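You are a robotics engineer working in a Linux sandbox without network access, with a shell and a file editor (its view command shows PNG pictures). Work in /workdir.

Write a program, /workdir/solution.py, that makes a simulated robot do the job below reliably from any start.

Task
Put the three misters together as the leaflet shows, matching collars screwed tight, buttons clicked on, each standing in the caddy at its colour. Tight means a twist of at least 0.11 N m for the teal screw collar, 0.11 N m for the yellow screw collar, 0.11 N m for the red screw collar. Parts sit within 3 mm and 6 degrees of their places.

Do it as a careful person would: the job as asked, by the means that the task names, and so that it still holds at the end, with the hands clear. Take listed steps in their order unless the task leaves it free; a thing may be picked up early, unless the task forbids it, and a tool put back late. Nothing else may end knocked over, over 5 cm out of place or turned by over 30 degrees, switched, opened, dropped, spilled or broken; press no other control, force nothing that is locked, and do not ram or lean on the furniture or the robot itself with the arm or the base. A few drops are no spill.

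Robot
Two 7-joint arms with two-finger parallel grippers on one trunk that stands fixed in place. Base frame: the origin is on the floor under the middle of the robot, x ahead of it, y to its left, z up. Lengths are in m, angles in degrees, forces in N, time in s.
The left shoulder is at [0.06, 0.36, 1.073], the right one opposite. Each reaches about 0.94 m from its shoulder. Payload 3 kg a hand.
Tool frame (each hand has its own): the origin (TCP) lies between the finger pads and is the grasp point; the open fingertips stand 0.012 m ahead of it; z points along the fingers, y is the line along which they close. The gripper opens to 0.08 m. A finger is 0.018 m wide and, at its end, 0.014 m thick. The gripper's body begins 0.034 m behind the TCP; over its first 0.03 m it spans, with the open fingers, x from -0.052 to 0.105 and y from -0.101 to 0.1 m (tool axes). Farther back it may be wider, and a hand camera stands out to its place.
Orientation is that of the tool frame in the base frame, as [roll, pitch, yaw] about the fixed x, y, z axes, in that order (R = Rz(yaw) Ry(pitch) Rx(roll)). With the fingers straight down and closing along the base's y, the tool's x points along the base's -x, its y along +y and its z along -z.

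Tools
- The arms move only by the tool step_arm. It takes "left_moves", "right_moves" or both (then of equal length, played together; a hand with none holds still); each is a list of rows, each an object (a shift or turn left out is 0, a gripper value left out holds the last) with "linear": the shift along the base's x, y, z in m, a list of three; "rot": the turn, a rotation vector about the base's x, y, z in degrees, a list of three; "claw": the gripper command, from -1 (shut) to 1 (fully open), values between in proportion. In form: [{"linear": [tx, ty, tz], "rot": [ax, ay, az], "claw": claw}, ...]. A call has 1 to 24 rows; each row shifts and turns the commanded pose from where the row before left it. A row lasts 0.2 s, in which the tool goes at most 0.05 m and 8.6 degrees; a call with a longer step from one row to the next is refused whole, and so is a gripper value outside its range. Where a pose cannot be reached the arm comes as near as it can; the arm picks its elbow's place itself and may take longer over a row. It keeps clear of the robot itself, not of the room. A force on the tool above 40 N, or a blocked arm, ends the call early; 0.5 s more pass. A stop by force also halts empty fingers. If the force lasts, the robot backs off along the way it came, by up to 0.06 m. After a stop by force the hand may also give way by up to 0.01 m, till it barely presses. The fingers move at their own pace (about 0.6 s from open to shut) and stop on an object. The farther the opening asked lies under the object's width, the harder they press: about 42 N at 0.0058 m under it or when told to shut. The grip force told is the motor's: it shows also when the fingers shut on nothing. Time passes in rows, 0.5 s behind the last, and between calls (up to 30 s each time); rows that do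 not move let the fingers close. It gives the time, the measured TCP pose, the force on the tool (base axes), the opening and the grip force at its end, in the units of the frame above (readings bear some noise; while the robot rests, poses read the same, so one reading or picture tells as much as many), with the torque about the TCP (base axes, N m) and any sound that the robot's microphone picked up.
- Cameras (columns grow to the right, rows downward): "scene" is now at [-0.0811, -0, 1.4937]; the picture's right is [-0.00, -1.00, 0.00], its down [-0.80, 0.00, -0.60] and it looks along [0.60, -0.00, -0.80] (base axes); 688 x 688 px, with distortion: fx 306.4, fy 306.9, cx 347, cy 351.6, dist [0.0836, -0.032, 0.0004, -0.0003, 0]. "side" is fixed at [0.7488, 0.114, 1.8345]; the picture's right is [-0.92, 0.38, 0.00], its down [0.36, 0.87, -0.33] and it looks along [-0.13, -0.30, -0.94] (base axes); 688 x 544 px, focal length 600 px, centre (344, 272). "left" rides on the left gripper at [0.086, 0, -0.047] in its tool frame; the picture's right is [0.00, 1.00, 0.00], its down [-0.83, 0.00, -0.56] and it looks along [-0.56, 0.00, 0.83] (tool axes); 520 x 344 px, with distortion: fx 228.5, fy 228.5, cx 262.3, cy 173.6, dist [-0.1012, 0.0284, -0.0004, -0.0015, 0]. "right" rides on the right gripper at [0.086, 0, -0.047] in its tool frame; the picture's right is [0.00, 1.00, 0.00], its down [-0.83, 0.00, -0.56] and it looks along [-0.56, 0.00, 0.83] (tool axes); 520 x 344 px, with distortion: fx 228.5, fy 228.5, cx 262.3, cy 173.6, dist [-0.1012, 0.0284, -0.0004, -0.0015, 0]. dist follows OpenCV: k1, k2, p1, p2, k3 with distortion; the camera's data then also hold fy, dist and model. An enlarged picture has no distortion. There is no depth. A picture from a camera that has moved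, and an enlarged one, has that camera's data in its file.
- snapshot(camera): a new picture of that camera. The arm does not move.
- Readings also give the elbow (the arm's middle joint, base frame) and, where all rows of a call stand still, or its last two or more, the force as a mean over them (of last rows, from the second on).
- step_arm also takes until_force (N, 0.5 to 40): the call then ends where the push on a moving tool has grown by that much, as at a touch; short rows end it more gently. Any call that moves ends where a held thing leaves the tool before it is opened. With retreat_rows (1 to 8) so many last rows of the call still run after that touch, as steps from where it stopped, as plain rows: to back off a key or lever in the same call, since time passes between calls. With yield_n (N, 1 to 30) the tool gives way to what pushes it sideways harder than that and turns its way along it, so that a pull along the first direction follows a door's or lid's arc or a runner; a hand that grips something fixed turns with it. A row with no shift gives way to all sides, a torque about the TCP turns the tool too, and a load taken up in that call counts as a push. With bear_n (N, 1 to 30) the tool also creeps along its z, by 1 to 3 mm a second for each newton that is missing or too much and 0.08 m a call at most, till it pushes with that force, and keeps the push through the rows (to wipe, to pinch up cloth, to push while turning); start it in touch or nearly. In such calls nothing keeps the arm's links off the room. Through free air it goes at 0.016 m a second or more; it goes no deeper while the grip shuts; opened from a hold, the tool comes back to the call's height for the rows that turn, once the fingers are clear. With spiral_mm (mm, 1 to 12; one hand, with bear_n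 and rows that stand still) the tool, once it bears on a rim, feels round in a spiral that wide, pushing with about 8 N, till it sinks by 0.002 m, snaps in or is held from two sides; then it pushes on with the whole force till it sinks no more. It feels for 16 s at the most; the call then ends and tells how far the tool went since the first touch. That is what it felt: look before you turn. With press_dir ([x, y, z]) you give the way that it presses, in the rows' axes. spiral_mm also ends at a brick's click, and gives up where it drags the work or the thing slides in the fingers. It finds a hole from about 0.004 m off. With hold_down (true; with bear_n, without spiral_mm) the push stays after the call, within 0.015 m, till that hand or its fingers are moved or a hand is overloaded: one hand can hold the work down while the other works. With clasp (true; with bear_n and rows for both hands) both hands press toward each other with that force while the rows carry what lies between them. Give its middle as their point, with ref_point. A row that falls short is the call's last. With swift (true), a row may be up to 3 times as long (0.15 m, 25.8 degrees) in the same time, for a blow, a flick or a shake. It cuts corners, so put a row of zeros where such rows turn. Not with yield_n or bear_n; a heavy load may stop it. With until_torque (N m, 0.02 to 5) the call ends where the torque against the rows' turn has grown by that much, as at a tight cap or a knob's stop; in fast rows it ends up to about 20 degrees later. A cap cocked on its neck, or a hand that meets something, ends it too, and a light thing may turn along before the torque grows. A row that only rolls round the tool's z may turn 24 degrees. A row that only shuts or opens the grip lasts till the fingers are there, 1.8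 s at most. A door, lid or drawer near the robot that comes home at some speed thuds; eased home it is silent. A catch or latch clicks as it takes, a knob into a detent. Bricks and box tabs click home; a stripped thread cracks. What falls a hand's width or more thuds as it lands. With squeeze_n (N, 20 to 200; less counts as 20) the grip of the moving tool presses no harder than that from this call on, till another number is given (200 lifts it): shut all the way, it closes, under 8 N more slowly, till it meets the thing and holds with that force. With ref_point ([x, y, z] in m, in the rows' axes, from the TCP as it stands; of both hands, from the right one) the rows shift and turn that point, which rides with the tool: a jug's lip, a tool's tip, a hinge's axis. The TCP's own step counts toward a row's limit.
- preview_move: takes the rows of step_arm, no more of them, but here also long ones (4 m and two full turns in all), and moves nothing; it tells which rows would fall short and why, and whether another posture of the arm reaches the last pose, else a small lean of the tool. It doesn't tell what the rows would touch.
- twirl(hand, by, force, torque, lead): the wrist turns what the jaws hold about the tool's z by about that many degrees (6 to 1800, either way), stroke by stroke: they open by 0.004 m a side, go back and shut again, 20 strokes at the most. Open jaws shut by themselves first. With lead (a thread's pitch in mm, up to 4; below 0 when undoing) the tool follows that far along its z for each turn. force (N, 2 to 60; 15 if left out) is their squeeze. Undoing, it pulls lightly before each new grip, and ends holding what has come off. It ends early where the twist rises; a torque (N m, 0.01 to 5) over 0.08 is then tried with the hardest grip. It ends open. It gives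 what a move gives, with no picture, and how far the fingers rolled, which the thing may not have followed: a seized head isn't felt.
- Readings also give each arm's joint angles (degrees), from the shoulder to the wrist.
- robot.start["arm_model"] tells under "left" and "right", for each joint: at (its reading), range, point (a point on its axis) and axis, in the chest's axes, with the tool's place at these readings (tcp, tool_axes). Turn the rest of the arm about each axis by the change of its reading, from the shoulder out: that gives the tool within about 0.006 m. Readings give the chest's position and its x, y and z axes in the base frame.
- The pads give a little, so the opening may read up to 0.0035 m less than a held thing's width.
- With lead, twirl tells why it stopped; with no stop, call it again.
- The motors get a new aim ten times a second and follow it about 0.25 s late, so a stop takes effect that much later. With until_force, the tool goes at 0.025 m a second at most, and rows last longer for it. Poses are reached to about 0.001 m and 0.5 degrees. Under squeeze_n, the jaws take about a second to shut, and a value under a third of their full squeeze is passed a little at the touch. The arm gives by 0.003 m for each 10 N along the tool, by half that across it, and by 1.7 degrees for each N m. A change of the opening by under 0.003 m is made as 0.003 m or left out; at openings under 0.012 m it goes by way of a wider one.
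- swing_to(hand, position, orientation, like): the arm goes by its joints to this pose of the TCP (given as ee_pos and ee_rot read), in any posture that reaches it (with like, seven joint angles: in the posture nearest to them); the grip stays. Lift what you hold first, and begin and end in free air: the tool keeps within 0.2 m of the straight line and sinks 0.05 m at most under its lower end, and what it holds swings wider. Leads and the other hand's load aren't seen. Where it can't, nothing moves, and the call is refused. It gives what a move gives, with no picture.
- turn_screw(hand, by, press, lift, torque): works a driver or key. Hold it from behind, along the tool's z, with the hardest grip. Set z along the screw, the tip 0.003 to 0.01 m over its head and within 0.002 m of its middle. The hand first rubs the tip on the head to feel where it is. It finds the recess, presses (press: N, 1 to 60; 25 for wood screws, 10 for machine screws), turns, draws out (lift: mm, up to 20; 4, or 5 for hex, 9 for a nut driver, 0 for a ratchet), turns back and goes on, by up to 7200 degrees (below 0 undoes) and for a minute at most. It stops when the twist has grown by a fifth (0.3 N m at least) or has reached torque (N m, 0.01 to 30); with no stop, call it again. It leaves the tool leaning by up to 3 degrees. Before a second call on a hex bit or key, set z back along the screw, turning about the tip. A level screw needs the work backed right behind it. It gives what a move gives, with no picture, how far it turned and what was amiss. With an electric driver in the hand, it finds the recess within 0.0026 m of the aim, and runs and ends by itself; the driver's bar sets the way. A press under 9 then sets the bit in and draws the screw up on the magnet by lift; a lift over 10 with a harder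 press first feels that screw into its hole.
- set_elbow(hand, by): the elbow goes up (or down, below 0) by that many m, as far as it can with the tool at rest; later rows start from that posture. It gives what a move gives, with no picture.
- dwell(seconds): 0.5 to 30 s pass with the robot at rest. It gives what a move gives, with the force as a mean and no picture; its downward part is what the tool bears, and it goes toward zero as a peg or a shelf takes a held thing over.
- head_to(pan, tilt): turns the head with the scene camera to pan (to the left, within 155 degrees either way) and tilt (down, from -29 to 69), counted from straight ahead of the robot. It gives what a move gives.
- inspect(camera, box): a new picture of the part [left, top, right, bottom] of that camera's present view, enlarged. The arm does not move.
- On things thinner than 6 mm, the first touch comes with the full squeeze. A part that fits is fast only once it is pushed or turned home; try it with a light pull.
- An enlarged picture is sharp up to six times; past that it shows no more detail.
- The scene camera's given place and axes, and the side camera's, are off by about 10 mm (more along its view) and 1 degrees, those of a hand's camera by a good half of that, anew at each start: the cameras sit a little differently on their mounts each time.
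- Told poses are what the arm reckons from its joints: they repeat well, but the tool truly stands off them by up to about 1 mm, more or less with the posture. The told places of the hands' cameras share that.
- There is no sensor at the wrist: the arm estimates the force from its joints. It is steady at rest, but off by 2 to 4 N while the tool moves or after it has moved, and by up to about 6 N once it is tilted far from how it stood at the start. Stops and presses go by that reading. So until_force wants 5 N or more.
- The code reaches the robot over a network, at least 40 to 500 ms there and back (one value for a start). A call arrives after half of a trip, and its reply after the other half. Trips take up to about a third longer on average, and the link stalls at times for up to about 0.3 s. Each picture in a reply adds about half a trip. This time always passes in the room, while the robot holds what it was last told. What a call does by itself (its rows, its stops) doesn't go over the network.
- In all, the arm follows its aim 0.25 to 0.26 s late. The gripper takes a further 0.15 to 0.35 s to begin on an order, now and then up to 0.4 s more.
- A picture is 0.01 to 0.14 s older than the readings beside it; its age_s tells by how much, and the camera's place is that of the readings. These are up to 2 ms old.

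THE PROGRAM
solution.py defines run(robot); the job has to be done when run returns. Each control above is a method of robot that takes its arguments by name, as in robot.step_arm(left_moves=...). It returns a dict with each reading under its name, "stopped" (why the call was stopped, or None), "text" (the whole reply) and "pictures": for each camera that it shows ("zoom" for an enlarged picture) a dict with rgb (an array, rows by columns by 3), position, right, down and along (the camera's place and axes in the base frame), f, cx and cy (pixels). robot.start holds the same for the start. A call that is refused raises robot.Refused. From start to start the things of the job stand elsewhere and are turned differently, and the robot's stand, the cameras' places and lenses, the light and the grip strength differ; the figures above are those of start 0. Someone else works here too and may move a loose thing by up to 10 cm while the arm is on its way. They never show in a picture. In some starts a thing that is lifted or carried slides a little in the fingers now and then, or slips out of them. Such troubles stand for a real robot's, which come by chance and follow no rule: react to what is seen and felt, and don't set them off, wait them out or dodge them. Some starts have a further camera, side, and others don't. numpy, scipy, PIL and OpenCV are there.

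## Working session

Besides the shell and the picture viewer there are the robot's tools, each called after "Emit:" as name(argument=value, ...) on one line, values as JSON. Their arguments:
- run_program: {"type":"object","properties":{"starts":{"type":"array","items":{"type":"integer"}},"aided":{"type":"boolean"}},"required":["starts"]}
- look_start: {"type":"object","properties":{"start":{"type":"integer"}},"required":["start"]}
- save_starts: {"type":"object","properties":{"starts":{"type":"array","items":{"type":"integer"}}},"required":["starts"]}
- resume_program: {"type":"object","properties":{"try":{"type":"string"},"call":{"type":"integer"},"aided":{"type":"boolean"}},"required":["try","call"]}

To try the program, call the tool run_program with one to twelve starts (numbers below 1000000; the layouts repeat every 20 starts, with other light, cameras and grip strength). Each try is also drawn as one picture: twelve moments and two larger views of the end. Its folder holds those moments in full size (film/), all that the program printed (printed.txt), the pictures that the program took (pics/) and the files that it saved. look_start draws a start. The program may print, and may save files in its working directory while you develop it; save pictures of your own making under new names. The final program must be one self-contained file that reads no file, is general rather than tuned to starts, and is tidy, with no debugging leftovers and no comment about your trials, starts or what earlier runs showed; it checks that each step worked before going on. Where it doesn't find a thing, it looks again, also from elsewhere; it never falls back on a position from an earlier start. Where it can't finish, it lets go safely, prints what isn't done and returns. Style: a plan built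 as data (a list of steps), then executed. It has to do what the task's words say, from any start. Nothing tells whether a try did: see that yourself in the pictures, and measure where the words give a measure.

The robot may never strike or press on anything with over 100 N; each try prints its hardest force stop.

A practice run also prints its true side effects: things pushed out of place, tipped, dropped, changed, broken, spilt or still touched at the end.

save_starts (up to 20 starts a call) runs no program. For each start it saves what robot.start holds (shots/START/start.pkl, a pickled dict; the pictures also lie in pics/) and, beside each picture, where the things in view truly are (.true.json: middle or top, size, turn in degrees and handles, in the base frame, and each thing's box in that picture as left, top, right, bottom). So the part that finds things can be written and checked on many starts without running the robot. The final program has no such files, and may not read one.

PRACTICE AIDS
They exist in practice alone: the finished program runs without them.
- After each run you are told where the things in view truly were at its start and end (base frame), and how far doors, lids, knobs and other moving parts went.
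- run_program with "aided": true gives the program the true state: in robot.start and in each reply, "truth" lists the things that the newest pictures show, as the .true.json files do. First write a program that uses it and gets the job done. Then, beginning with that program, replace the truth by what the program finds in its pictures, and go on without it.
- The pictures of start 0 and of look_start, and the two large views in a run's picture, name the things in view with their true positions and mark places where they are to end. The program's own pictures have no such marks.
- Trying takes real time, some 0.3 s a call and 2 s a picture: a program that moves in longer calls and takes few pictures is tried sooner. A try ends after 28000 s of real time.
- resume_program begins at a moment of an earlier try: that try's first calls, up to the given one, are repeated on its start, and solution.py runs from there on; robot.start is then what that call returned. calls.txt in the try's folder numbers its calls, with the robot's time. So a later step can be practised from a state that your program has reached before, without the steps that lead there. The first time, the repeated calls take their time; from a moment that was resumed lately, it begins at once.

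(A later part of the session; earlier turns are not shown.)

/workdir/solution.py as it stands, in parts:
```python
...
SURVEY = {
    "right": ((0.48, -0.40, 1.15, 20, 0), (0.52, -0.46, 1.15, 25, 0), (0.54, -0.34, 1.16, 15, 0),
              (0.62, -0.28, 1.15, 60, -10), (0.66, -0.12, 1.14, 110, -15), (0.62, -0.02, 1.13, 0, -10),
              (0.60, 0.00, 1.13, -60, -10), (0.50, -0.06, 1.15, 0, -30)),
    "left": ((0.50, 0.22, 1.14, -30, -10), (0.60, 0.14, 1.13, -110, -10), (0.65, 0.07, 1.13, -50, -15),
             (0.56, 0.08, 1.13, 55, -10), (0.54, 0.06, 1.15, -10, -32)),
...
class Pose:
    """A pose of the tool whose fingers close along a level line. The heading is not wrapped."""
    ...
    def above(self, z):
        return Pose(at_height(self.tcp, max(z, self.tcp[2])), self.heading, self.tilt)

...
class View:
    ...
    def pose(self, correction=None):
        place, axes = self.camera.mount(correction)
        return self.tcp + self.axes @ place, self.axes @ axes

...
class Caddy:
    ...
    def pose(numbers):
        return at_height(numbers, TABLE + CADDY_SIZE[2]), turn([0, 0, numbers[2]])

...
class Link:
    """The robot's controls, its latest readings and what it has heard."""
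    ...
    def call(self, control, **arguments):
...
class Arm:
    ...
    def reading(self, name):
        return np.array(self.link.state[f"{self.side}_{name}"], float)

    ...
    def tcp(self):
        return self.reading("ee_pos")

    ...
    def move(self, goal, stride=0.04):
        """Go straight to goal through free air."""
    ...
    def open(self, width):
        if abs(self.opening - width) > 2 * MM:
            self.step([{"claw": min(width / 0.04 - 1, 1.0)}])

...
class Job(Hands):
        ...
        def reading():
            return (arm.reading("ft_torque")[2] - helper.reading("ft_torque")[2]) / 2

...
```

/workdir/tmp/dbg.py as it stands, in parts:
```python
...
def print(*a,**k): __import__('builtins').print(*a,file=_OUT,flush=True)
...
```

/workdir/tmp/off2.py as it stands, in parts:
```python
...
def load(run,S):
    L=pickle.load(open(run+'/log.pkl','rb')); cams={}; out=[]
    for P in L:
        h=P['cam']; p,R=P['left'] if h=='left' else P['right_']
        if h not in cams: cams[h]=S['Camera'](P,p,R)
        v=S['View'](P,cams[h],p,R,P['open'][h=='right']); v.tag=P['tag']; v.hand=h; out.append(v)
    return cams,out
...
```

```bash
cd /workdir; head -c 2500 runs/027_start51/printed.txt; python - <<'E'
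import pickle
s=pickle.load(open('shots/0/start.pkl','rb'))
print(s['arm_model']['right'])
E
(cat src/*.py; cat <<'E'


def run(robot):
    np.set_printoptions(precision=3,suppress=True,linewidth=200)
    link=Link(robot); arm=Arm(link,'right'); arm.heading=170; left=Arm(link,'left')
    def show(t,a=arm): print(t,link.state['time_s'],a.tcp,a.reading('joint angles'),a.reading('elbow'),link.state.get('stopped'))
    arm.move(arm.pose.above(1.15)); show('up')
    arm.move(arm.rest); show('rest')
    for a in (arm,left):
        link.call('set_elbow',hand=a.side,by=.3); show('elbow',a)
        r=link.call('swing_to',hand=a.side,position=a.rest.tcp.tolist(),orientation=[180,0,180],like=[20*a.sign,-30,0,130,0,80,20*a.sign]); show('swing',a); print(r['text'][-300:])
        r=link.call('swing_to',hand=a.side,position=a.rest.tcp.tolist(),orientation=[180,0,180],like=[20*a.sign,-30,0,130,0,80,20*a.sign]); show('swing',a)
    for k in range(2):
      for a in (arm,left):
        a.heading=0
        for *tcp,h,t in SURVEY[a.side]:
            a.move(Pose(np.array(tcp),h,t)); show('  s',a)
        a.move(a.rest); show('rest',a)
E
) > solution.py
```

```text
time_s: 795.9
left_ee_pos: [0.3504, 0.4997, 1.2202]
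left_ee_rot: [179.7, 0.1, -180.0]
left_wrist_force: [1.1, -1.0, 0.4]
left_ft_torque: [0.09, 0.17, 0.17]
left_opening: 0.0798
left_grip_force: 0.1
left_joint angles: [38.9, -61.1, -36.4, 132.4, -32.3, 101.3, 12.3]
left_elbow: [-0.1, 0.552, 1.2839]
right_ee_pos: [0.7525, -0.0419, 0.878]
right_ee_rot: [-179.8, -6.5, -17.8]
right_wrist_force: [-0.4, 0.4, 0.1]
right_ft_torque: [0.1, -0.07, -0.07]
right_opening: 0.04
right_grip_force: 0.1
right_joint angles: [163.7, -89.6, -89.5, 70.3, -96.0, 88.4, -108.0]
right_elbow: [0.386, -0.3691, 1.0759]
right hand out of reach, approached as far as the arm can: row 1 (row 1: joint 1 at its end (1 is at the shoulder); short by 0.018 m and 4.0 degrees)
right joints allow a turn about the tool's z of: [220.0, -100.0]
chest position: [0.0, -0.0002, 1.0731]
chest axes: [[1.0, 0.0, 0.0], [0.0, 1.0, 0.0], [0.0, 0.0, 1.0]]
head pan, tilt: [13.7, 47.9]
{'left': {'at': [3.89, -25.64, 5.44, 135.42, 2.52, 70.16, 7.93], 'range': [[-164.0, 164.0], [-99.0, 99.0], [-164.0, 164.0], [6.0, 174.0], [-164.0, 164.0], [-33.0, 179.0], [-209.0, 119.0]], 'point': [[0.06, 0.36, 0.0], [0.06, 0.36, 0.0], [-0.0764, 0.3693, 0.2849], [-0.0031, 0.3564, 0.3204], [0.3819, 0.299, 0.2675], [0.3819, 0.299, 0.2675], [0.469, 0.2869, 0.1604]], 'axis': [[0.0, 0.0, -1.0], [0.0678, 0.9977, 0.0], [0.4316, -0.0293, -0.9016], [0.1529, 0.9874, 0.0411], [-0.9315, 0.1301, 0.3398], [0.1382, 0.9904, -0.0003], [0.0005, 0.0002, 1.0]], 'slides': [False, False, False, False, False, False, False], 'tcp': [0.4689, 0.2868, 0.0604], 'tool_axes': [[-1.0, 0.0002, 0.0005], [0.0002, 1.0, -0.0002], [-0.0005, -0.0002, -1.0]]}, 'right': {'at': [10.19, -7.3, 5.74, 116.82, 0.81, 70.52, 15.49], 'range': [[-164.0, 164.0], [-99.0, 99.0], [-164.0, 164.0], [6.0, 174.0], [-164.0, 164.0], [-33.0, 179.0], [-209.0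, 119.0]], 'point': [[0.06, -0.36, 0.0], [0.06, -0.36, 0.0], [0.0205, -0.3671, 0.3134], [0.0992, -0.3446, 0.3239], [0.4739, -0.2386, 0.2731], [0.4739, -0.2386, 0.2731], [0.5585, -0.2149, 0.1659]], 'axis': [[0.0, 0.0, 1.0], [-0.1768, 0.9842, 0.0], [-0.1251, -0.0225, 0.9919], [-0.2737, 0.9617, -0.0127], [0.9075, 0.2538, -0.3347], [-0.2691, 0.9631, 0.0007], [-0.0014, 0.0003, -1.0]], 'slides': [False, False, False, False, False, False, False], 'tcp': [0.5584, -0.2149, 0.0659], 'tool_axes': [[-1.0, -0.0021, 0.0014], [-0.0021, 1.0, 0.0003], [-0.0014, 0.0003, -1.0]]}}
{'left': {'at': [3.89, -25.64, 5.44, 135.42, 2.52, 70.16, 7.93], 'range': [[-1{'at': [6.07, -21.25, 6.01, 139.5, 2.55, 61.75, 10.5], 'range': [[-164.0, 164.0], [-99.0, 99.0], [-164.0, 164.0], [6.0, 174.0], [-164.0, 164.0], [-33.0, 179.0], [-209.0, 119.0]], 'point': [[0.06, -0.36, 0.0], [0.06, -0.36, 0.0], [-0.0539, -0.3721, 0.2945], [0.0213, -0.3554, 0.3243], [0.3914, -0.2832, 0.2145], [0.3914, -0.2832, 0.2145], [0.4777, -0.2671, 0.1074]], 'axis': [[0.0, 0.0, 1.0], [-0.1058, 0.9944, 0.0], [-0.3603, -0.0383, 0.932], [-0.2022, 0.9786, -0.0379], [0.8654, 0.1604, -0.4747], [-0.1816, 0.9834, 0.0013], [-0.0018, 0.001, -1.0]], 'slides': [False, False, False, False, False, False, False], 'tcp': [0.4776, -0.267, 0.0074], 'tool_axes': [[-1.0, 0.0007, 0.0018], [0.0007, 1.0, 0.001], [-0.0018, 0.001, -1.0]]}
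```

Emit:
resume_program(try="026_start51", call=527)

```text
start 51: the program crashed; ended at 799 s after 4 calls; force stops 0; side effects: none; picture: runs/028_start51/film.png
truly, at the start (base frame, m): wooden caddy middle [0.657, 0.098, 0.816], turned -54.0 degrees; teal mister bottle middle [0.73, -0.065, 0.849], turned 179.0 degrees; spray pump middle [0.481, 0.141, 0.867], turned -47.0 degrees; yellow mister bottle middle [0.533, 0.088, 0.849], turned 125.0 degrees; spray pump middle [0.514, 0.172, 0.867], turned -47.0 degrees; red mister bottle middle [0.648, -0.13, 0.849], turned -133.0 degrees; spray pump middle [0.547, 0.203, 0.867], turned -47.0 degrees; teal screw collar middle [0.774, -0.015, 0.808], turned 79.0 degrees; spray button middle [0.64, -0.061, 0.807], turned 98.0 degrees; yellow screw collar middle [0.748, -0.147, 0.808], turned 34.0 degrees; spray button middle [0.619, 0.021, 0.807], turned -89.0 degrees; red screw collar middle [0.827, -0.12, 0.808], turned -27.0 degrees; spray button middle [0.555, -0.025, 0.807], turned -131.0 degrees; drying stand middle [0.514, 0.172, 0.85], turned 43.0 degrees; pail's wire loop middle [0.68, 0.387, 0.898], turned to -0.0 degrees (shut 0.0, open 85.0); wide wash brush middle [0.708, 0.502, 0.901], turned -55.0 degrees
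truly, at the end (base frame, m): wooden caddy middle [0.657, 0.098, 0.816], turned -54.0 degrees; teal mister bottle middle [0.625, 0.154, 0.857], turned -123.0 degrees; spray pump middle [0.625, 0.154, 0.874], turned -33.0 degrees; yellow mister bottle middle [0.663, 0.102, 0.857], turned 131.0 degrees; spray pump middle [0.663, 0.103, 0.874], turned -58.0 degrees; red mister bottle middle [0.702, 0.05, 0.857], turned -118.0 degrees; spray pump middle [0.544, 0.153, 0.81], turned 23.0 degrees; teal screw collar middle [0.774, -0.015, 0.808], turned 79.0 degrees; spray button middle [0.64, -0.061, 0.807], turned 98.0 degrees; yellow screw collar middle [0.748, -0.147, 0.808], turned 34.0 degrees; spray button middle [0.619, 0.021, 0.807], turned -89.0 degrees; red screw collar middle [0.827, -0.12, 0.808], turned -27.0 degrees; spray button middle [0.555, -0.025, 0.807], turned -131.0 degrees; drying stand middle [0.514, 0.172, 0.85], turned 43.0 degrees; mister leaflet middle [1.003, -0.323, 0.933], turned -40.0 degrees; pail's wire loop middle [0.68, 0.387, 0.898], turned to -0.0 degrees (shut 0.0, open 85.0)
truly, parts that move: pail's wire loop turns from 0 (shut) to 85 (open) degrees: -0 at the start, -0 to -0 on the way, -0 at the end
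Traceback (most recent call last):
  File "solution.py", line 2009, in run
    arm.move(arm.pose.above(1.15)); show('up')
    ~~~~~~~~^^^^^^^^^^^^^^^^^^^^^^
  File "solution.py", line 907, in move
    raise Trouble(f"the {self.side} arm does not reach {np.round(goal.tcp, 3)}")
<run_path>.Trouble: the right arm does not reach [ 0.752 -0.042  1.15 ]
```

```bash
cd /workdir; wc -l src/*.py; cat src/a_base.py src/f_arm.py
```

```text
  125 src/a_base.py
  119 src/b_view.py
  199 src/c_fit.py
  171 src/d_find.py
  125 src/e_room.py
   80 src/e_search.py
  154 src/f_arm.py
  311 src/g_bench.py
  363 src/h_job.py
  298 src/i_job.py
   57 src/j_plan.py
 2002 total
"""Assemble three misters in their caddy: bottles, pumps, screw collars, buttons.

The two hand cameras survey the table and are calibrated on the caddy. The job is a
list of steps. Each step looks at its part and at the place where it goes, chooses an
arm and a way to hold the hand that clears everything else, and checks the result by
sight, by the height of the touch, by the twist or by the click.
"""
import copy
import itertools
from contextlib import contextmanager, suppress
from dataclasses import dataclass, field

import cv2
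import numpy as np
from scipy import ndimage
from scipy.optimize import least_squares
from scipy.spatial.transform import Rotation

MM = 0.001
UP = np.array([0.0, 0.0, 1.0])
COLOURS = ("teal", "yellow", "red")

# The workplace and the kit, in metres.
TABLE = 0.800
AREA = ((0.22, 1.06), (-0.50, 0.42))
CADDY_SIZE = (0.1954, 0.0756, 0.032)
CADDY_FLOOR = TABLE + 0.008
HOLE_RADIUS, HOLE_PITCH, HOLE_BACK, DAB_FRONT = 0.021, 0.065, 0.008, 0.032
STAND_SIZE = (0.152, 0.064, 0.100)
STAND_TOP_WIDTH, PUMP_PITCH = 0.044, 0.045
LEAFLET_SIZE = (0.420, 0.195, 0.265)
LEAFLET_LEAN, LEAFLET_BORDER, LEAFLET_VOTES = 0.575, 0.014, 25

# How the work is done.
ATTEMPTS = 4
GOOD_FIT = 0.55             # share of a model's outline that has to lie on edges
SURE_FIT = 0.68             # with this share there is no need to look further
FAIR_FIT = 0.45             # the same for a part of a mister, which others partly hide
FULL_STRETCH = 0.714        # from shoulder to wrist
LOOK_RISE = 0.045           # the hand looks from this far above a grip
AWKWARD = 6.0               # a grip that costs more is avoided
TILTS = (0, -7, 7, -14, 14, -20, 20)
STEEP_TILTS = (*TILTS, 25, -30, -40, -45, -50)
ALL_TILTS = np.arange(-55.0, 61.0, 5.0)
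THREAD_TURN = 820           # degrees; the bottle turns along once its collar is down
SCREW_PRESS = 14            # N
TIGHT = 0.18                # N m: the 0.11 asked, and a margin for the noise of the readings

# Where each hand takes its pictures of the table: TCP, heading, tilt.
SURVEY = {
    "right": ((0.48, -0.40, 1.15, 20, 0), (0.52, -0.46, 1.15, 25, 0), (0.54, -0.34, 1.16, 15, 0),
              (0.62, -0.28, 1.15, 60, -10), (0.66, -0.12, 1.14, 110, -15), (0.62, -0.02, 1.13, 0, -10),
              (0.60, 0.00, 1.13, -60, -10), (0.50, -0.06, 1.15, 0, -30)),
    "left": ((0.50, 0.22, 1.14, -30, -10), (0.60, 0.14, 1.13, -110, -10), (0.65, 0.07, 1.13, -50, -15),
             (0.56, 0.08, 1.13, 55, -10), (0.54, 0.06, 1.15, -10, -32)),
}


class Trouble(Exception):
    """A step did not go as it should."""


def unit(v):
    return v / np.maximum(np.linalg.norm(v, axis=-1, keepdims=True), 1e-12)


def turn(vector):
    """The rotation matrix of a rotation vector in degrees."""
    return Rotation.from_rotvec(np.array(vector, float), degrees=True).as_matrix()


def turn_between(start, end):
    return Rotation.from_matrix(end @ start.T).as_rotvec(degrees=True)


def wrap(angle):
    return (angle + 180.0) % 360.0 - 180.0


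def bearing(v):
    return np.degrees(np.arctan2(v[1], v[0]))


def level(angle):
    """The level unit vector with this bearing."""
    return np.array([np.cos(np.radians(angle)), np.sin(np.radians(angle)), 0.0])


def at_height(point, z):
    return np.array([point[0], point[1], z])


def apart(a, b):
    """The level distance between two points."""
    return float(np.hypot(a[0] - b[0], a[1] - b[1]))


def attitude(heading, tilt=0.0):
    """Tool axes with the camera looking along heading and the fingers tilted that way from down."""
    return turn([0, 0, heading]) @ turn([0, -tilt, 0]) @ np.diag([-1.0, 1.0, -1.0])


@dataclass(frozen=True)
class Pose:
    """A pose of the tool whose fingers close along a level line. The heading is not wrapped."""
    tcp: np.ndarray
    heading: float
    tilt: float = 0.0

    @property
    def axes(self):
        return attitude(self.heading, self.tilt)

    def shifted(self, shift):
        return Pose(self.tcp + shift, self.heading, self.tilt)

    def above(self, z):
        return Pose(at_height(self.tcp, max(z, self.tcp[2])), self.heading, self.tilt)

    def towards(self, goal, stride, swing):
        """The poses on the straight way to goal, in steps of at most stride and swing."""
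        turns = np.array([goal.heading - self.heading, goal.tilt - self.tilt])
        count = int(max(np.linalg.norm(goal.tcp - self.tcp) / stride, np.linalg.norm(turns) / swing)) + 1
        return [Pose(self.tcp + k * (goal.tcp - self.tcp), *((self.heading, self.tilt) + k * turns))
                for k in np.arange(1, count + 1) / count]


# ---------------------------------------------------------------------------- the arms

class Link:
    """The robot's controls, its latest readings and what it has heard."""

    def __init__(self, robot):
        self.robot, self.state, self.heard = robot, robot.start, ""

    def call(self, control, **arguments):
        try:
            reply = getattr(self.robot, control)(**arguments)
        except self.robot.Refused as refusal:
            raise Trouble(f"{control} was refused: {refusal}") from refusal
        if "left_ee_pos" in reply:
            self.state = reply
        self.heard += str(reply.get("heard") or "")
        return reply


class Arm:
    def __init__(self, link, side):
        self.link, self.side = link, side
        self.sign = 1 if side == "left" else -1
        self.shoulder = np.array([0.06, 0.36 * self.sign, 1.073])
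        self.rest = Pose(np.array([0.35, 0.50 * self.sign, 1.22]), 0.0)
        self.heading, self.camera, self.hold = 0.0, None, None

    def reading(self, name):
        return np.array(self.link.state[f"{self.side}_{name}"], float)

    @property
    def tcp(self):
        return self.reading("ee_pos")

    @property
    def axes(self):
        return Rotation.from_euler("xyz", self.reading("ee_rot"), degrees=True).as_matrix()

    @property
    def opening(self):
        return float(self.reading("opening"))

    @property
    def pose(self):
        axes = self.axes
        heading = self.heading + wrap(bearing(axes[:, 1]) - 90 - self.heading)
        return Pose(self.tcp, heading, np.degrees(np.arctan2(axes[:, 2] @ level(heading), -axes[2, 2])))

    def headings(self, point):
        """The headings that the last joint allows over this point, in clockwise order."""
        return np.sort(bearing(point - self.shoulder) + self.sign * np.arange(-195, 106, 10))[::-1]

    def wrists(self, tcps, axes):
        """Where the wrist is for these places and axes of the tool."""
        along = axes[:, :, 2]
        span = tcps - 0.207 * along - self.shoulder
        return self.shoulder + span - 0.088 * unit(span - (span * along).sum(1, keepdims=True) * along)

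    def stretch(self, tcps, axes):
        return np.linalg.norm(self.wrists(tcps, axes) - self.shoulder, axis=1)

    def step(self, rows, **options):
        """Play any number of rows, up to the first stop."""
        for first in range(0, len(rows), 20):
            part = rows[first:first + 20]
            reply = self.link.call("step_arm", **{f"{self.side}_moves": part}, **options)
            planned = self.heading + sum(row.get("rot", (0, 0, 0))[2] for row in part)
            self.heading = (self.heading + planned) / 2 if reply.get("stopped") else planned
            self.heading = self.pose.heading
            if reply.get("stopped"):
                break
        return reply

    def move(self, goal, stride=0.04):
        """Go straight to goal through free air."""
        for _ in range(4):
            tcp, axes, rows = self.tcp, self.axes, []
            if np.linalg.norm(tcp - goal.tcp) < 2.5 * MM and np.linalg.norm(turn_between(axes, goal.axes)) < 1.2:
                return
            for pose in self.pose.towards(goal, stride, 7.5):
                rows.append({"linear": (pose.tcp - tcp).tolist(), "rot": turn_between(axes, pose.axes).tolist()})
                tcp, axes = pose.tcp, pose.axes
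            stopped = self.step(rows).get("stopped")
            if stopped:
                raise Trouble(f"the {self.side} arm was stopped: {stopped}")
        raise Trouble(f"the {self.side} arm does not reach {np.round(goal.tcp, 3)}")

    def settle(self, goal, point=(0.0, 0.0, 0.0)):
        """Go to goal so exactly that this point of the tool is right, seen from above."""
        self.move(goal, 0.015)
        for _ in range(4):
            error = goal.tcp + goal.axes @ point - self.tcp - self.axes @ point
            if np.hypot(*error[:2]) < 0.3 * MM:
                return
            self.step([{"linear": error.tolist()}])

    def touch(self, z):
        """Sink to height z, or until something is felt twice at one height. True if it was."""
        felt = np.inf
        for _ in range(12):
            depth = self.tcp[2] - z
            if depth < 0.8 * MM:
                return False
            count = int(depth / (2 * MM if depth < 0.025 else 5 * MM)) + 1
            if self.step([{"linear": [0, 0, -depth / count]}] * count, until_force=5.5).get("stopped"):
                if felt - self.tcp[2] < 1.0 * MM:
                    break
                felt = self.tcp[2]
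        return True

    def bear(self, force, rows):
        return self.step(rows, bear_n=force, press_dir=[0, 0, -1])

    def roll(self, angle, centre):
        """Rows that turn the hand about the upright through centre."""
        lever = at_height(self.tcp - centre, 0.0)
        if np.linalg.norm(lever) < 0.5 * MM and abs(self.pose.tilt) < 0.8:
            count = int(abs(angle) / 18) + 1
            return [{"rot": [0, 0, angle / count]}] * count
        count = int(abs(angle) / 8) + 1
        places = [turn([0, 0, angle * k / count]) @ lever for k in range(count + 1)]
        return [{"linear": shift.tolist(), "rot": [0, 0, angle / count]} for shift in np.diff(places, axis=0)]

    def open(self, width):
        if abs(self.opening - width) > 2 * MM:
            self.step([{"claw": min(width / 0.04 - 1, 1.0)}])

    def shut(self, width):
        """Grip, and make sure that something of this width is held."""
        self.step([{"claw": -1.0}])
        if not self.grips(width):
            raise Trouble(f"the {self.side} hand shut to {self.opening / MM:.1f} mm, not to {width / MM:.0f} mm")

    def grips(self, width):
        return -3.5 * MM < self.opening - width < 1.5 * MM

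    def look(self, points=None, margin=0.008):
        """A picture at rest: the whole view, or enlarged around these points."""
        self.link.call("dwell", seconds=0.5)
        if points is None:
            picture = self.link.call("snapshot", camera=self.side)["pictures"][self.side]
            self.camera = self.camera or Camera(picture, self.tcp, self.axes)
        else:
            points = points.reshape(-1, 3)
            whole = View(self.camera.picture, self.camera, self.tcp, self.axes, self.opening)
            pixels, size = whole.project(points), np.array(whole.open.shape[::-1])
            extent = np.ptp(pixels, axis=0) + 2 * margin * whole.scale(points.mean(0))
            extent = size * np.clip((extent / size).max(), 1 / 5, 1)
            corner = np.clip((pixels.min(0) + pixels.max(0) - extent) / 2, 0, size - extent)
            box = [int(n) for n in (*corner, *(corner + extent))]
            picture = self.link.call("inspect", camera=self.side, box=box)["pictures"]["zoom"]
        return View(picture, self.camera, self.tcp, self.axes, self.opening)
```

```bash
cd /workdir; cat src/g_bench.py
```

```text
# ---------------------------------------------------------------------------- what is on the table

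@dataclass(frozen=True)
class Kind:
    """A kind of part. Over, near and seat are heights of its foot on the way to its place."""
    name: str
    shape: Shape        # as it shows where it waits
    whole: Shape        # as it shows in the hand
    width: float        # where it is gripped
    tips: float         # the height of the fingertips over its foot
    rise: float         # the lift that takes it clear of where it waits
    over: float         # clear above its place
    near: float         # just before it can touch
    seat: float         # where it comes to rest
    play: float         # a touch further than this from the seat is something else

    @property
    def opening(self):
        return self.width + 0.011

    def grip(self, foot, heading, tilt):
        return Pose(foot + (self.tips + finger_drop(tilt)) * UP, heading, tilt)


def finger_drop(tilt):
    """How far the fingertips reach below the TCP."""
    return 0.0123 * np.cos(np.radians(tilt)) + 0.0088 * abs(np.sin(np.radians(tilt)))


BOTTLES = Kind("bottle", BOTTLE, BOTTLE, 0.022, 0.0867, 0.03, TABLE + 0.052, TABLE + 0.038, CADDY_FLOOR, 0.007)
PUMPS = Kind("pump", PUMP, WHOLE_PUMP, 0.012, 0.0037, 0.105, TABLE + 0.214, TABLE + 0.142, TABLE + 0.107, 0.007)
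COLLARS = Kind("collar", COLLAR, COLLAR, 0.029, 0.003, 0.03, TABLE + 0.150, TABLE + 0.121, TABLE + 0.100, 0.0035)
BUTTONS = Kind("button", BUTTON, BUTTON, 0.016, 0.003, 0.03, TABLE + 0.152, TABLE + 0.137, TABLE + 0.124, 0.0035)
MISTERS = Kind("body", SHOULDERS, MISTER, 0.029, 0.090, 0.044, TABLE + 0.052, TABLE + 0.038, CADDY_FLOOR, 0.007)
COLLAR_HOME = TABLE + 0.095


@dataclass(eq=False)
class Part:
    """One part of the mister of this colour. Its foot is None while it is not known.

    A part that is astray may have fallen. Once the collar is screwed down, the bottle
    stands for all three as the mister's body.
    """
    kind: Kind
    colour: str
    foot: np.ndarray = None
    axis: np.ndarray = field(default_factory=UP.copy)
    fitted: bool = False
    astray: bool = False
    last_seen: np.ndarray = None

    @property
    def surface(self):
        return {"pump": "white", "button": "dark"}.get(self.kind.name, self.colour)

    @property
    def lean(self):
        return np.degrees(np.arccos(np.clip(self.axis[2], -1, 1)))

    @property
    def points(self):
        axes = turn(self.lean * level(bearing(self.axis) + 90))
        return self.foot + self.kind.shape.rings().reshape(-1, 3) @ axes.T

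    @property
    def blocks(self):
        if self.lean:
            spots = [(self.foot + z * self.axis, r) for r, z in self.kind.whole.slices()]
            return [Block(spot, spot[2] + r, r) for spot, r in spots]
        profile = self.kind.shape.profile
        return [Block(self.foot, self.foot[2] + max(z for r, z in profile if r >= radius) * MM, radius * MM)
                for radius in {r for r, _ in profile}]

    def lose(self, place):
        self.foot, self.axis, self.fitted, self.astray, self.last_seen = None, UP, False, True, place

    def __str__(self):
        return f"the {self.colour} mister's {self.kind.name}"


@dataclass
class Hold:
    """How a hand holds a part: the foot's offset from the TCP at the tilt that keeps it upright."""
    part: Part
    offset: np.ndarray
    tilt: float

    @property
    def kind(self):
        return self.part.kind

    def pose(self, foot, heading):
        return Pose(foot - turn([0, 0, heading]) @ self.offset, heading, self.tilt)

    @property
    def point(self):
        """The foot in the tool frame."""
        return attitude(0, self.tilt).T @ self.offset

    @property
    def points(self):
        """Points all over the part, in the tool frame."""
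        return (self.offset + self.kind.whole.rings().reshape(-1, 3)) @ attitude(0, self.tilt)

    def refit(self, view):
        """Measure in a picture how the part sits in the fingers, in which it may have slid."""
        def pose(x):
            axes = view.axes @ (turn([x[4], 0, 0]) @ attitude(0, x[3])).T
            return view.tcp + axes @ x[:3], axes

        best = (-1.0, None, 0.0)
        for slide in np.array([(0, 0, 0), (0, 0, -4), (-4, 0, -2), (4, 0, -2), (0, 0, -8)]) * MM:
            x, share = align([view], lambda v, x: self.kind.whole.outline(v, *pose(x)), pose,
                             (*self.offset + slide, self.tilt, 0), (2 * MM, 0.4 * MM, 2 * MM, 2.0, 0.4), 0.004)
            merit = share - 0.04 * slide.any()
            if merit > best[0]:
                best = (merit, x, share)
            if share > 0.9:
                break
        _, x, share = best
        if share > FAIR_FIT:
            self.offset, self.tilt = attitude(0, x[3]) @ view.axes.T @ (pose(x)[0] - view.tcp), x[3]
        return share


class Bench:
    """Where everything was last seen."""

    def __init__(self):
        self.caddy = self.stand = self.leaflet = None
        self.parts = {(kind, colour): Part(kind, colour)
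                      for kind in (BOTTLES, PUMPS, COLLARS, BUTTONS) for colour in COLOURS}
        self.bare, self.elbow_room = np.zeros((0, 3)), np.zeros(0)
        self.kept_clear = []

    def part(self, kind, colour):
        return self.parts[BOTTLES if kind is MISTERS else kind, colour]

    @property
    def known(self):
        return [part for part in self.parts.values() if part.foot is not None]

    def loose(self, *kinds):
        return [part for part in self.known if part.kind in kinds and not (part.fitted or part.astray)]

    def mister(self, colour):
        return [part for part in self.known if part.fitted and part.colour == colour]

    def around(self, point):
        """The parts that are fitted on the upright through this point."""
        return [part for part in self.known if part.fitted and apart(part.foot, point) < 0.012]

    def join(self, colour):
        self.part(BOTTLES, colour).kind = MISTERS
        self.part(PUMPS, colour).foot = self.part(COLLARS, colour).foot = None

    def axis(self, colour):
        """A point on the axis of that mister."""
        bottle = self.part(BOTTLES, colour)
        return bottle.foot if bottle.fitted else self.caddy.hole(colour)

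    def slot(self, colour):
        """Where that mister's pump hangs in the stand."""
        middle, heading = self.stand
        return at_height(middle + (COLOURS.index(colour) - 1) * PUMP_PITCH * level(heading), TABLE + STAND_SIZE[2])

    def fixtures(self):
        blocks = leaflet_blocks(*self.leaflet) if self.leaflet else []
        if self.caddy:
            blocks.append(Block(self.caddy.middle - HOLE_BACK * level(self.caddy.heading + 90),
                                TABLE + CADDY_SIZE[2], 0.0, np.array(CADDY_SIZE[:2]) / 2, self.caddy.heading))
        if self.stand:
            middle, heading = self.stand
            blocks += [Block(middle, TABLE + height, 0.002, (STAND_SIZE[0] / 2, width / 2), heading)
                       for width, height in ((STAND_SIZE[1], 0.012), (STAND_TOP_WIDTH, STAND_SIZE[2]))]
        return blocks

    def blocks(self, skip=()):
        return self.fixtures() + [block for part in self.known if part not in skip for block in part.blocks]

    def filled(self):
        """Where the bottles and the pumps will be in the end."""
        return {part: at_height(self.caddy.hole(part.colour), part.kind.seat) for part in self.loose(BOTTLES, PUMPS)}

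    @contextmanager
    def supposing(self, feet):
        """For planning ahead: these parts count as being at these places, or as gone."""
        real = {part: part.foot for part in feet}
        for part, foot in feet.items():
            part.foot = foot
        try:
            yield
        finally:
            for part, foot in real.items():
                part.foot = foot

    @staticmethod
    def hide(view, parts):
        for part in parts:
            view.cover(part.points)

    def hide_in_front(self, view, point, skip):
        """Mark the parts that stand between the camera and this point."""
        self.hide(view, [part for part in self.known if part not in skip and apart(part.foot, point) > 0.015
                         and apart(part.foot, view.eye) < apart(point, view.eye)])

    def find_caddy(self, views):
        chart = Chart(views)
        score, middle, heading = chart.caddy()
        if score < 0.35:
            raise Trouble("the caddy is not to be seen")
        if self.caddy is None:
            self.caddy = Caddy(middle, *chart.dabs(middle, heading))
        elif apart(middle, self.caddy.middle) > 0.008 or abs(wrap(2 * (heading - self.caddy.heading))) > 12:
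            self.move_caddy([*middle[:2], self.caddy.heading + wrap(2 * (heading - self.caddy.heading)) / 2])

    def move_caddy(self, numbers):
        holes = {colour: self.caddy.hole(colour) for colour in COLOURS}
        self.caddy.place(numbers)
        for colour in COLOURS:
            for part in self.mister(colour):
                part.foot = part.foot + self.caddy.hole(colour) - holes[colour]

    def find_stand(self, chart):
        score, middle, heading = chart.stand()
        if score < 0.35:
            raise Trouble("the drying stand is not to be seen")
        if self.stand:
            heading = self.stand[1] + wrap(2 * (heading - self.stand[1])) / 2
        self.stand = middle, heading
        for pump in self.waiting(PUMPS):
            pump.foot = self.slot(pump.colour)

    def find_tall_things(self, views):
        chart, self.leaflet = Chart(views), None
        self.find_stand(chart)
        self.find_loose(chart, BOTTLES)
        cloud = feature_cloud(views)
        unknown = np.min([block.beside(cloud) for block in self.blocks()], 0) > 0.012
        self.leaflet = find_leaflet(cloud[unknown], self.caddy.middle)

    def waiting(self, *kinds):
        """The parts of these kinds that should be standing about, whether seen or not."""
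        return [part for part in self.parts.values() if part.kind in kinds and not (part.fitted or part.astray)]

    def find_loose(self, chart, kind):
        """Give each waiting part of this kind the likeliest place that is not taken."""
        for part in self.waiting(kind):
            part.foot = None
        for part in self.waiting(kind):
            score = chart.likeness(kind.name, part.colour)
            score -= np.maximum(np.linalg.norm(chart.grid[..., :2] - self.caddy.middle[:2], axis=2) - 0.36, 0) * 3
            for block in self.blocks():
                score[block.beside(chart.grid) < 0.6 * kind.shape.radius] = -1
            if part.last_seen is not None:
                score[Block(part.last_seen, 0).beside(chart.grid) < 0.012] *= 1.6
            best, place = chart.peaks(score, 1)[0]
            if best > 0.2:
                part.foot = part.last_seen = place

    def read(self, views):
        """Bring everything up to date from the pictures of a survey."""
        self.find_caddy(views)
        chart = Chart(views)
        self.find_stand(chart)
        for part in self.waiting(COLLARS, BUTTONS):
            part.foot = None
        self.find_loose(chart, BOTTLES)
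        views = [view.copy() for view in views]
        for view in views:
            self.hide(view, [part for part in self.known if part.kind in (BOTTLES, MISTERS)])
        chart = Chart(views)
        self.find_loose(chart, COLLARS)
        self.find_loose(chart, BUTTONS)
        self.find_bare(chart)

    def guesses(self, views, part, chance):
        """Where a part that is astray may be, the likeliest first: (middle, axes) pairs."""
        views, shape = [view.copy() for view in views], part.kind.whole
        for view in views:
            self.hide(view, self.known)
        near = self.caddy.middle if part.last_seen is None else part.last_seen
        found = hunt(views, shape, part.surface, near, chance)[:4]
        homes = [self.slot(part.colour)] * (part.kind is PUMPS) + [at_height(self.axis(part.colour), part.kind.seat)]
        found += [(0.4, foot + shape.middle, np.eye(3)) for foot in homes]
        return [guess[1:] for guess in sorted(found, key=lambda guess: -guess[0])]

    def find_bare(self, chart):
        """The bare places on the table, and how far each is from tall things that are not the job's."""
        strange = chart.ring(chart.layer("pale", 0.08), 0, 0.015) < 0.12
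        for block in self.blocks():
            strange &= block.beside(chart.grid) > 0.03
        distance = cv2.distanceTransform((~strange).astype(np.uint8), cv2.DIST_L2, 5) * chart.CELL
        bare = chart.ring(chart.layer("pale", 0.0), 0, 0.04)[::6, ::6] > 0.85
        self.bare, self.elbow_room = chart.grid[::6, ::6][bare] + TABLE * UP, distance[::6, ::6][bare]

    def free_spot(self, arm, part):
        """A bare place on the table, well away from other things and easy to reach."""
        if len(self.bare) == 0:
            raise Trouble("no bare place on the table is known")
        with self.supposing(self.filled()):
            later = self.blocks([part])
        room = np.min([block.beside(self.bare) - 0.4 * min(block.top - TABLE, 0.1)
                       for block in self.blocks([part]) + later + self.kept_clear], 0)
        far = np.max([np.linalg.norm(self.bare - at_height(self.caddy.middle, TABLE), axis=1) - 0.2,
                      np.linalg.norm(self.bare - at_height(arm.shoulder, TABLE), axis=1) - 0.68], 0)
        room = np.minimum(room, self.elbow_room - 0.11)
        return self.bare[(np.minimum(room, 0.05) - 0.3 * np.maximum(far, 0)).argmax()]
```

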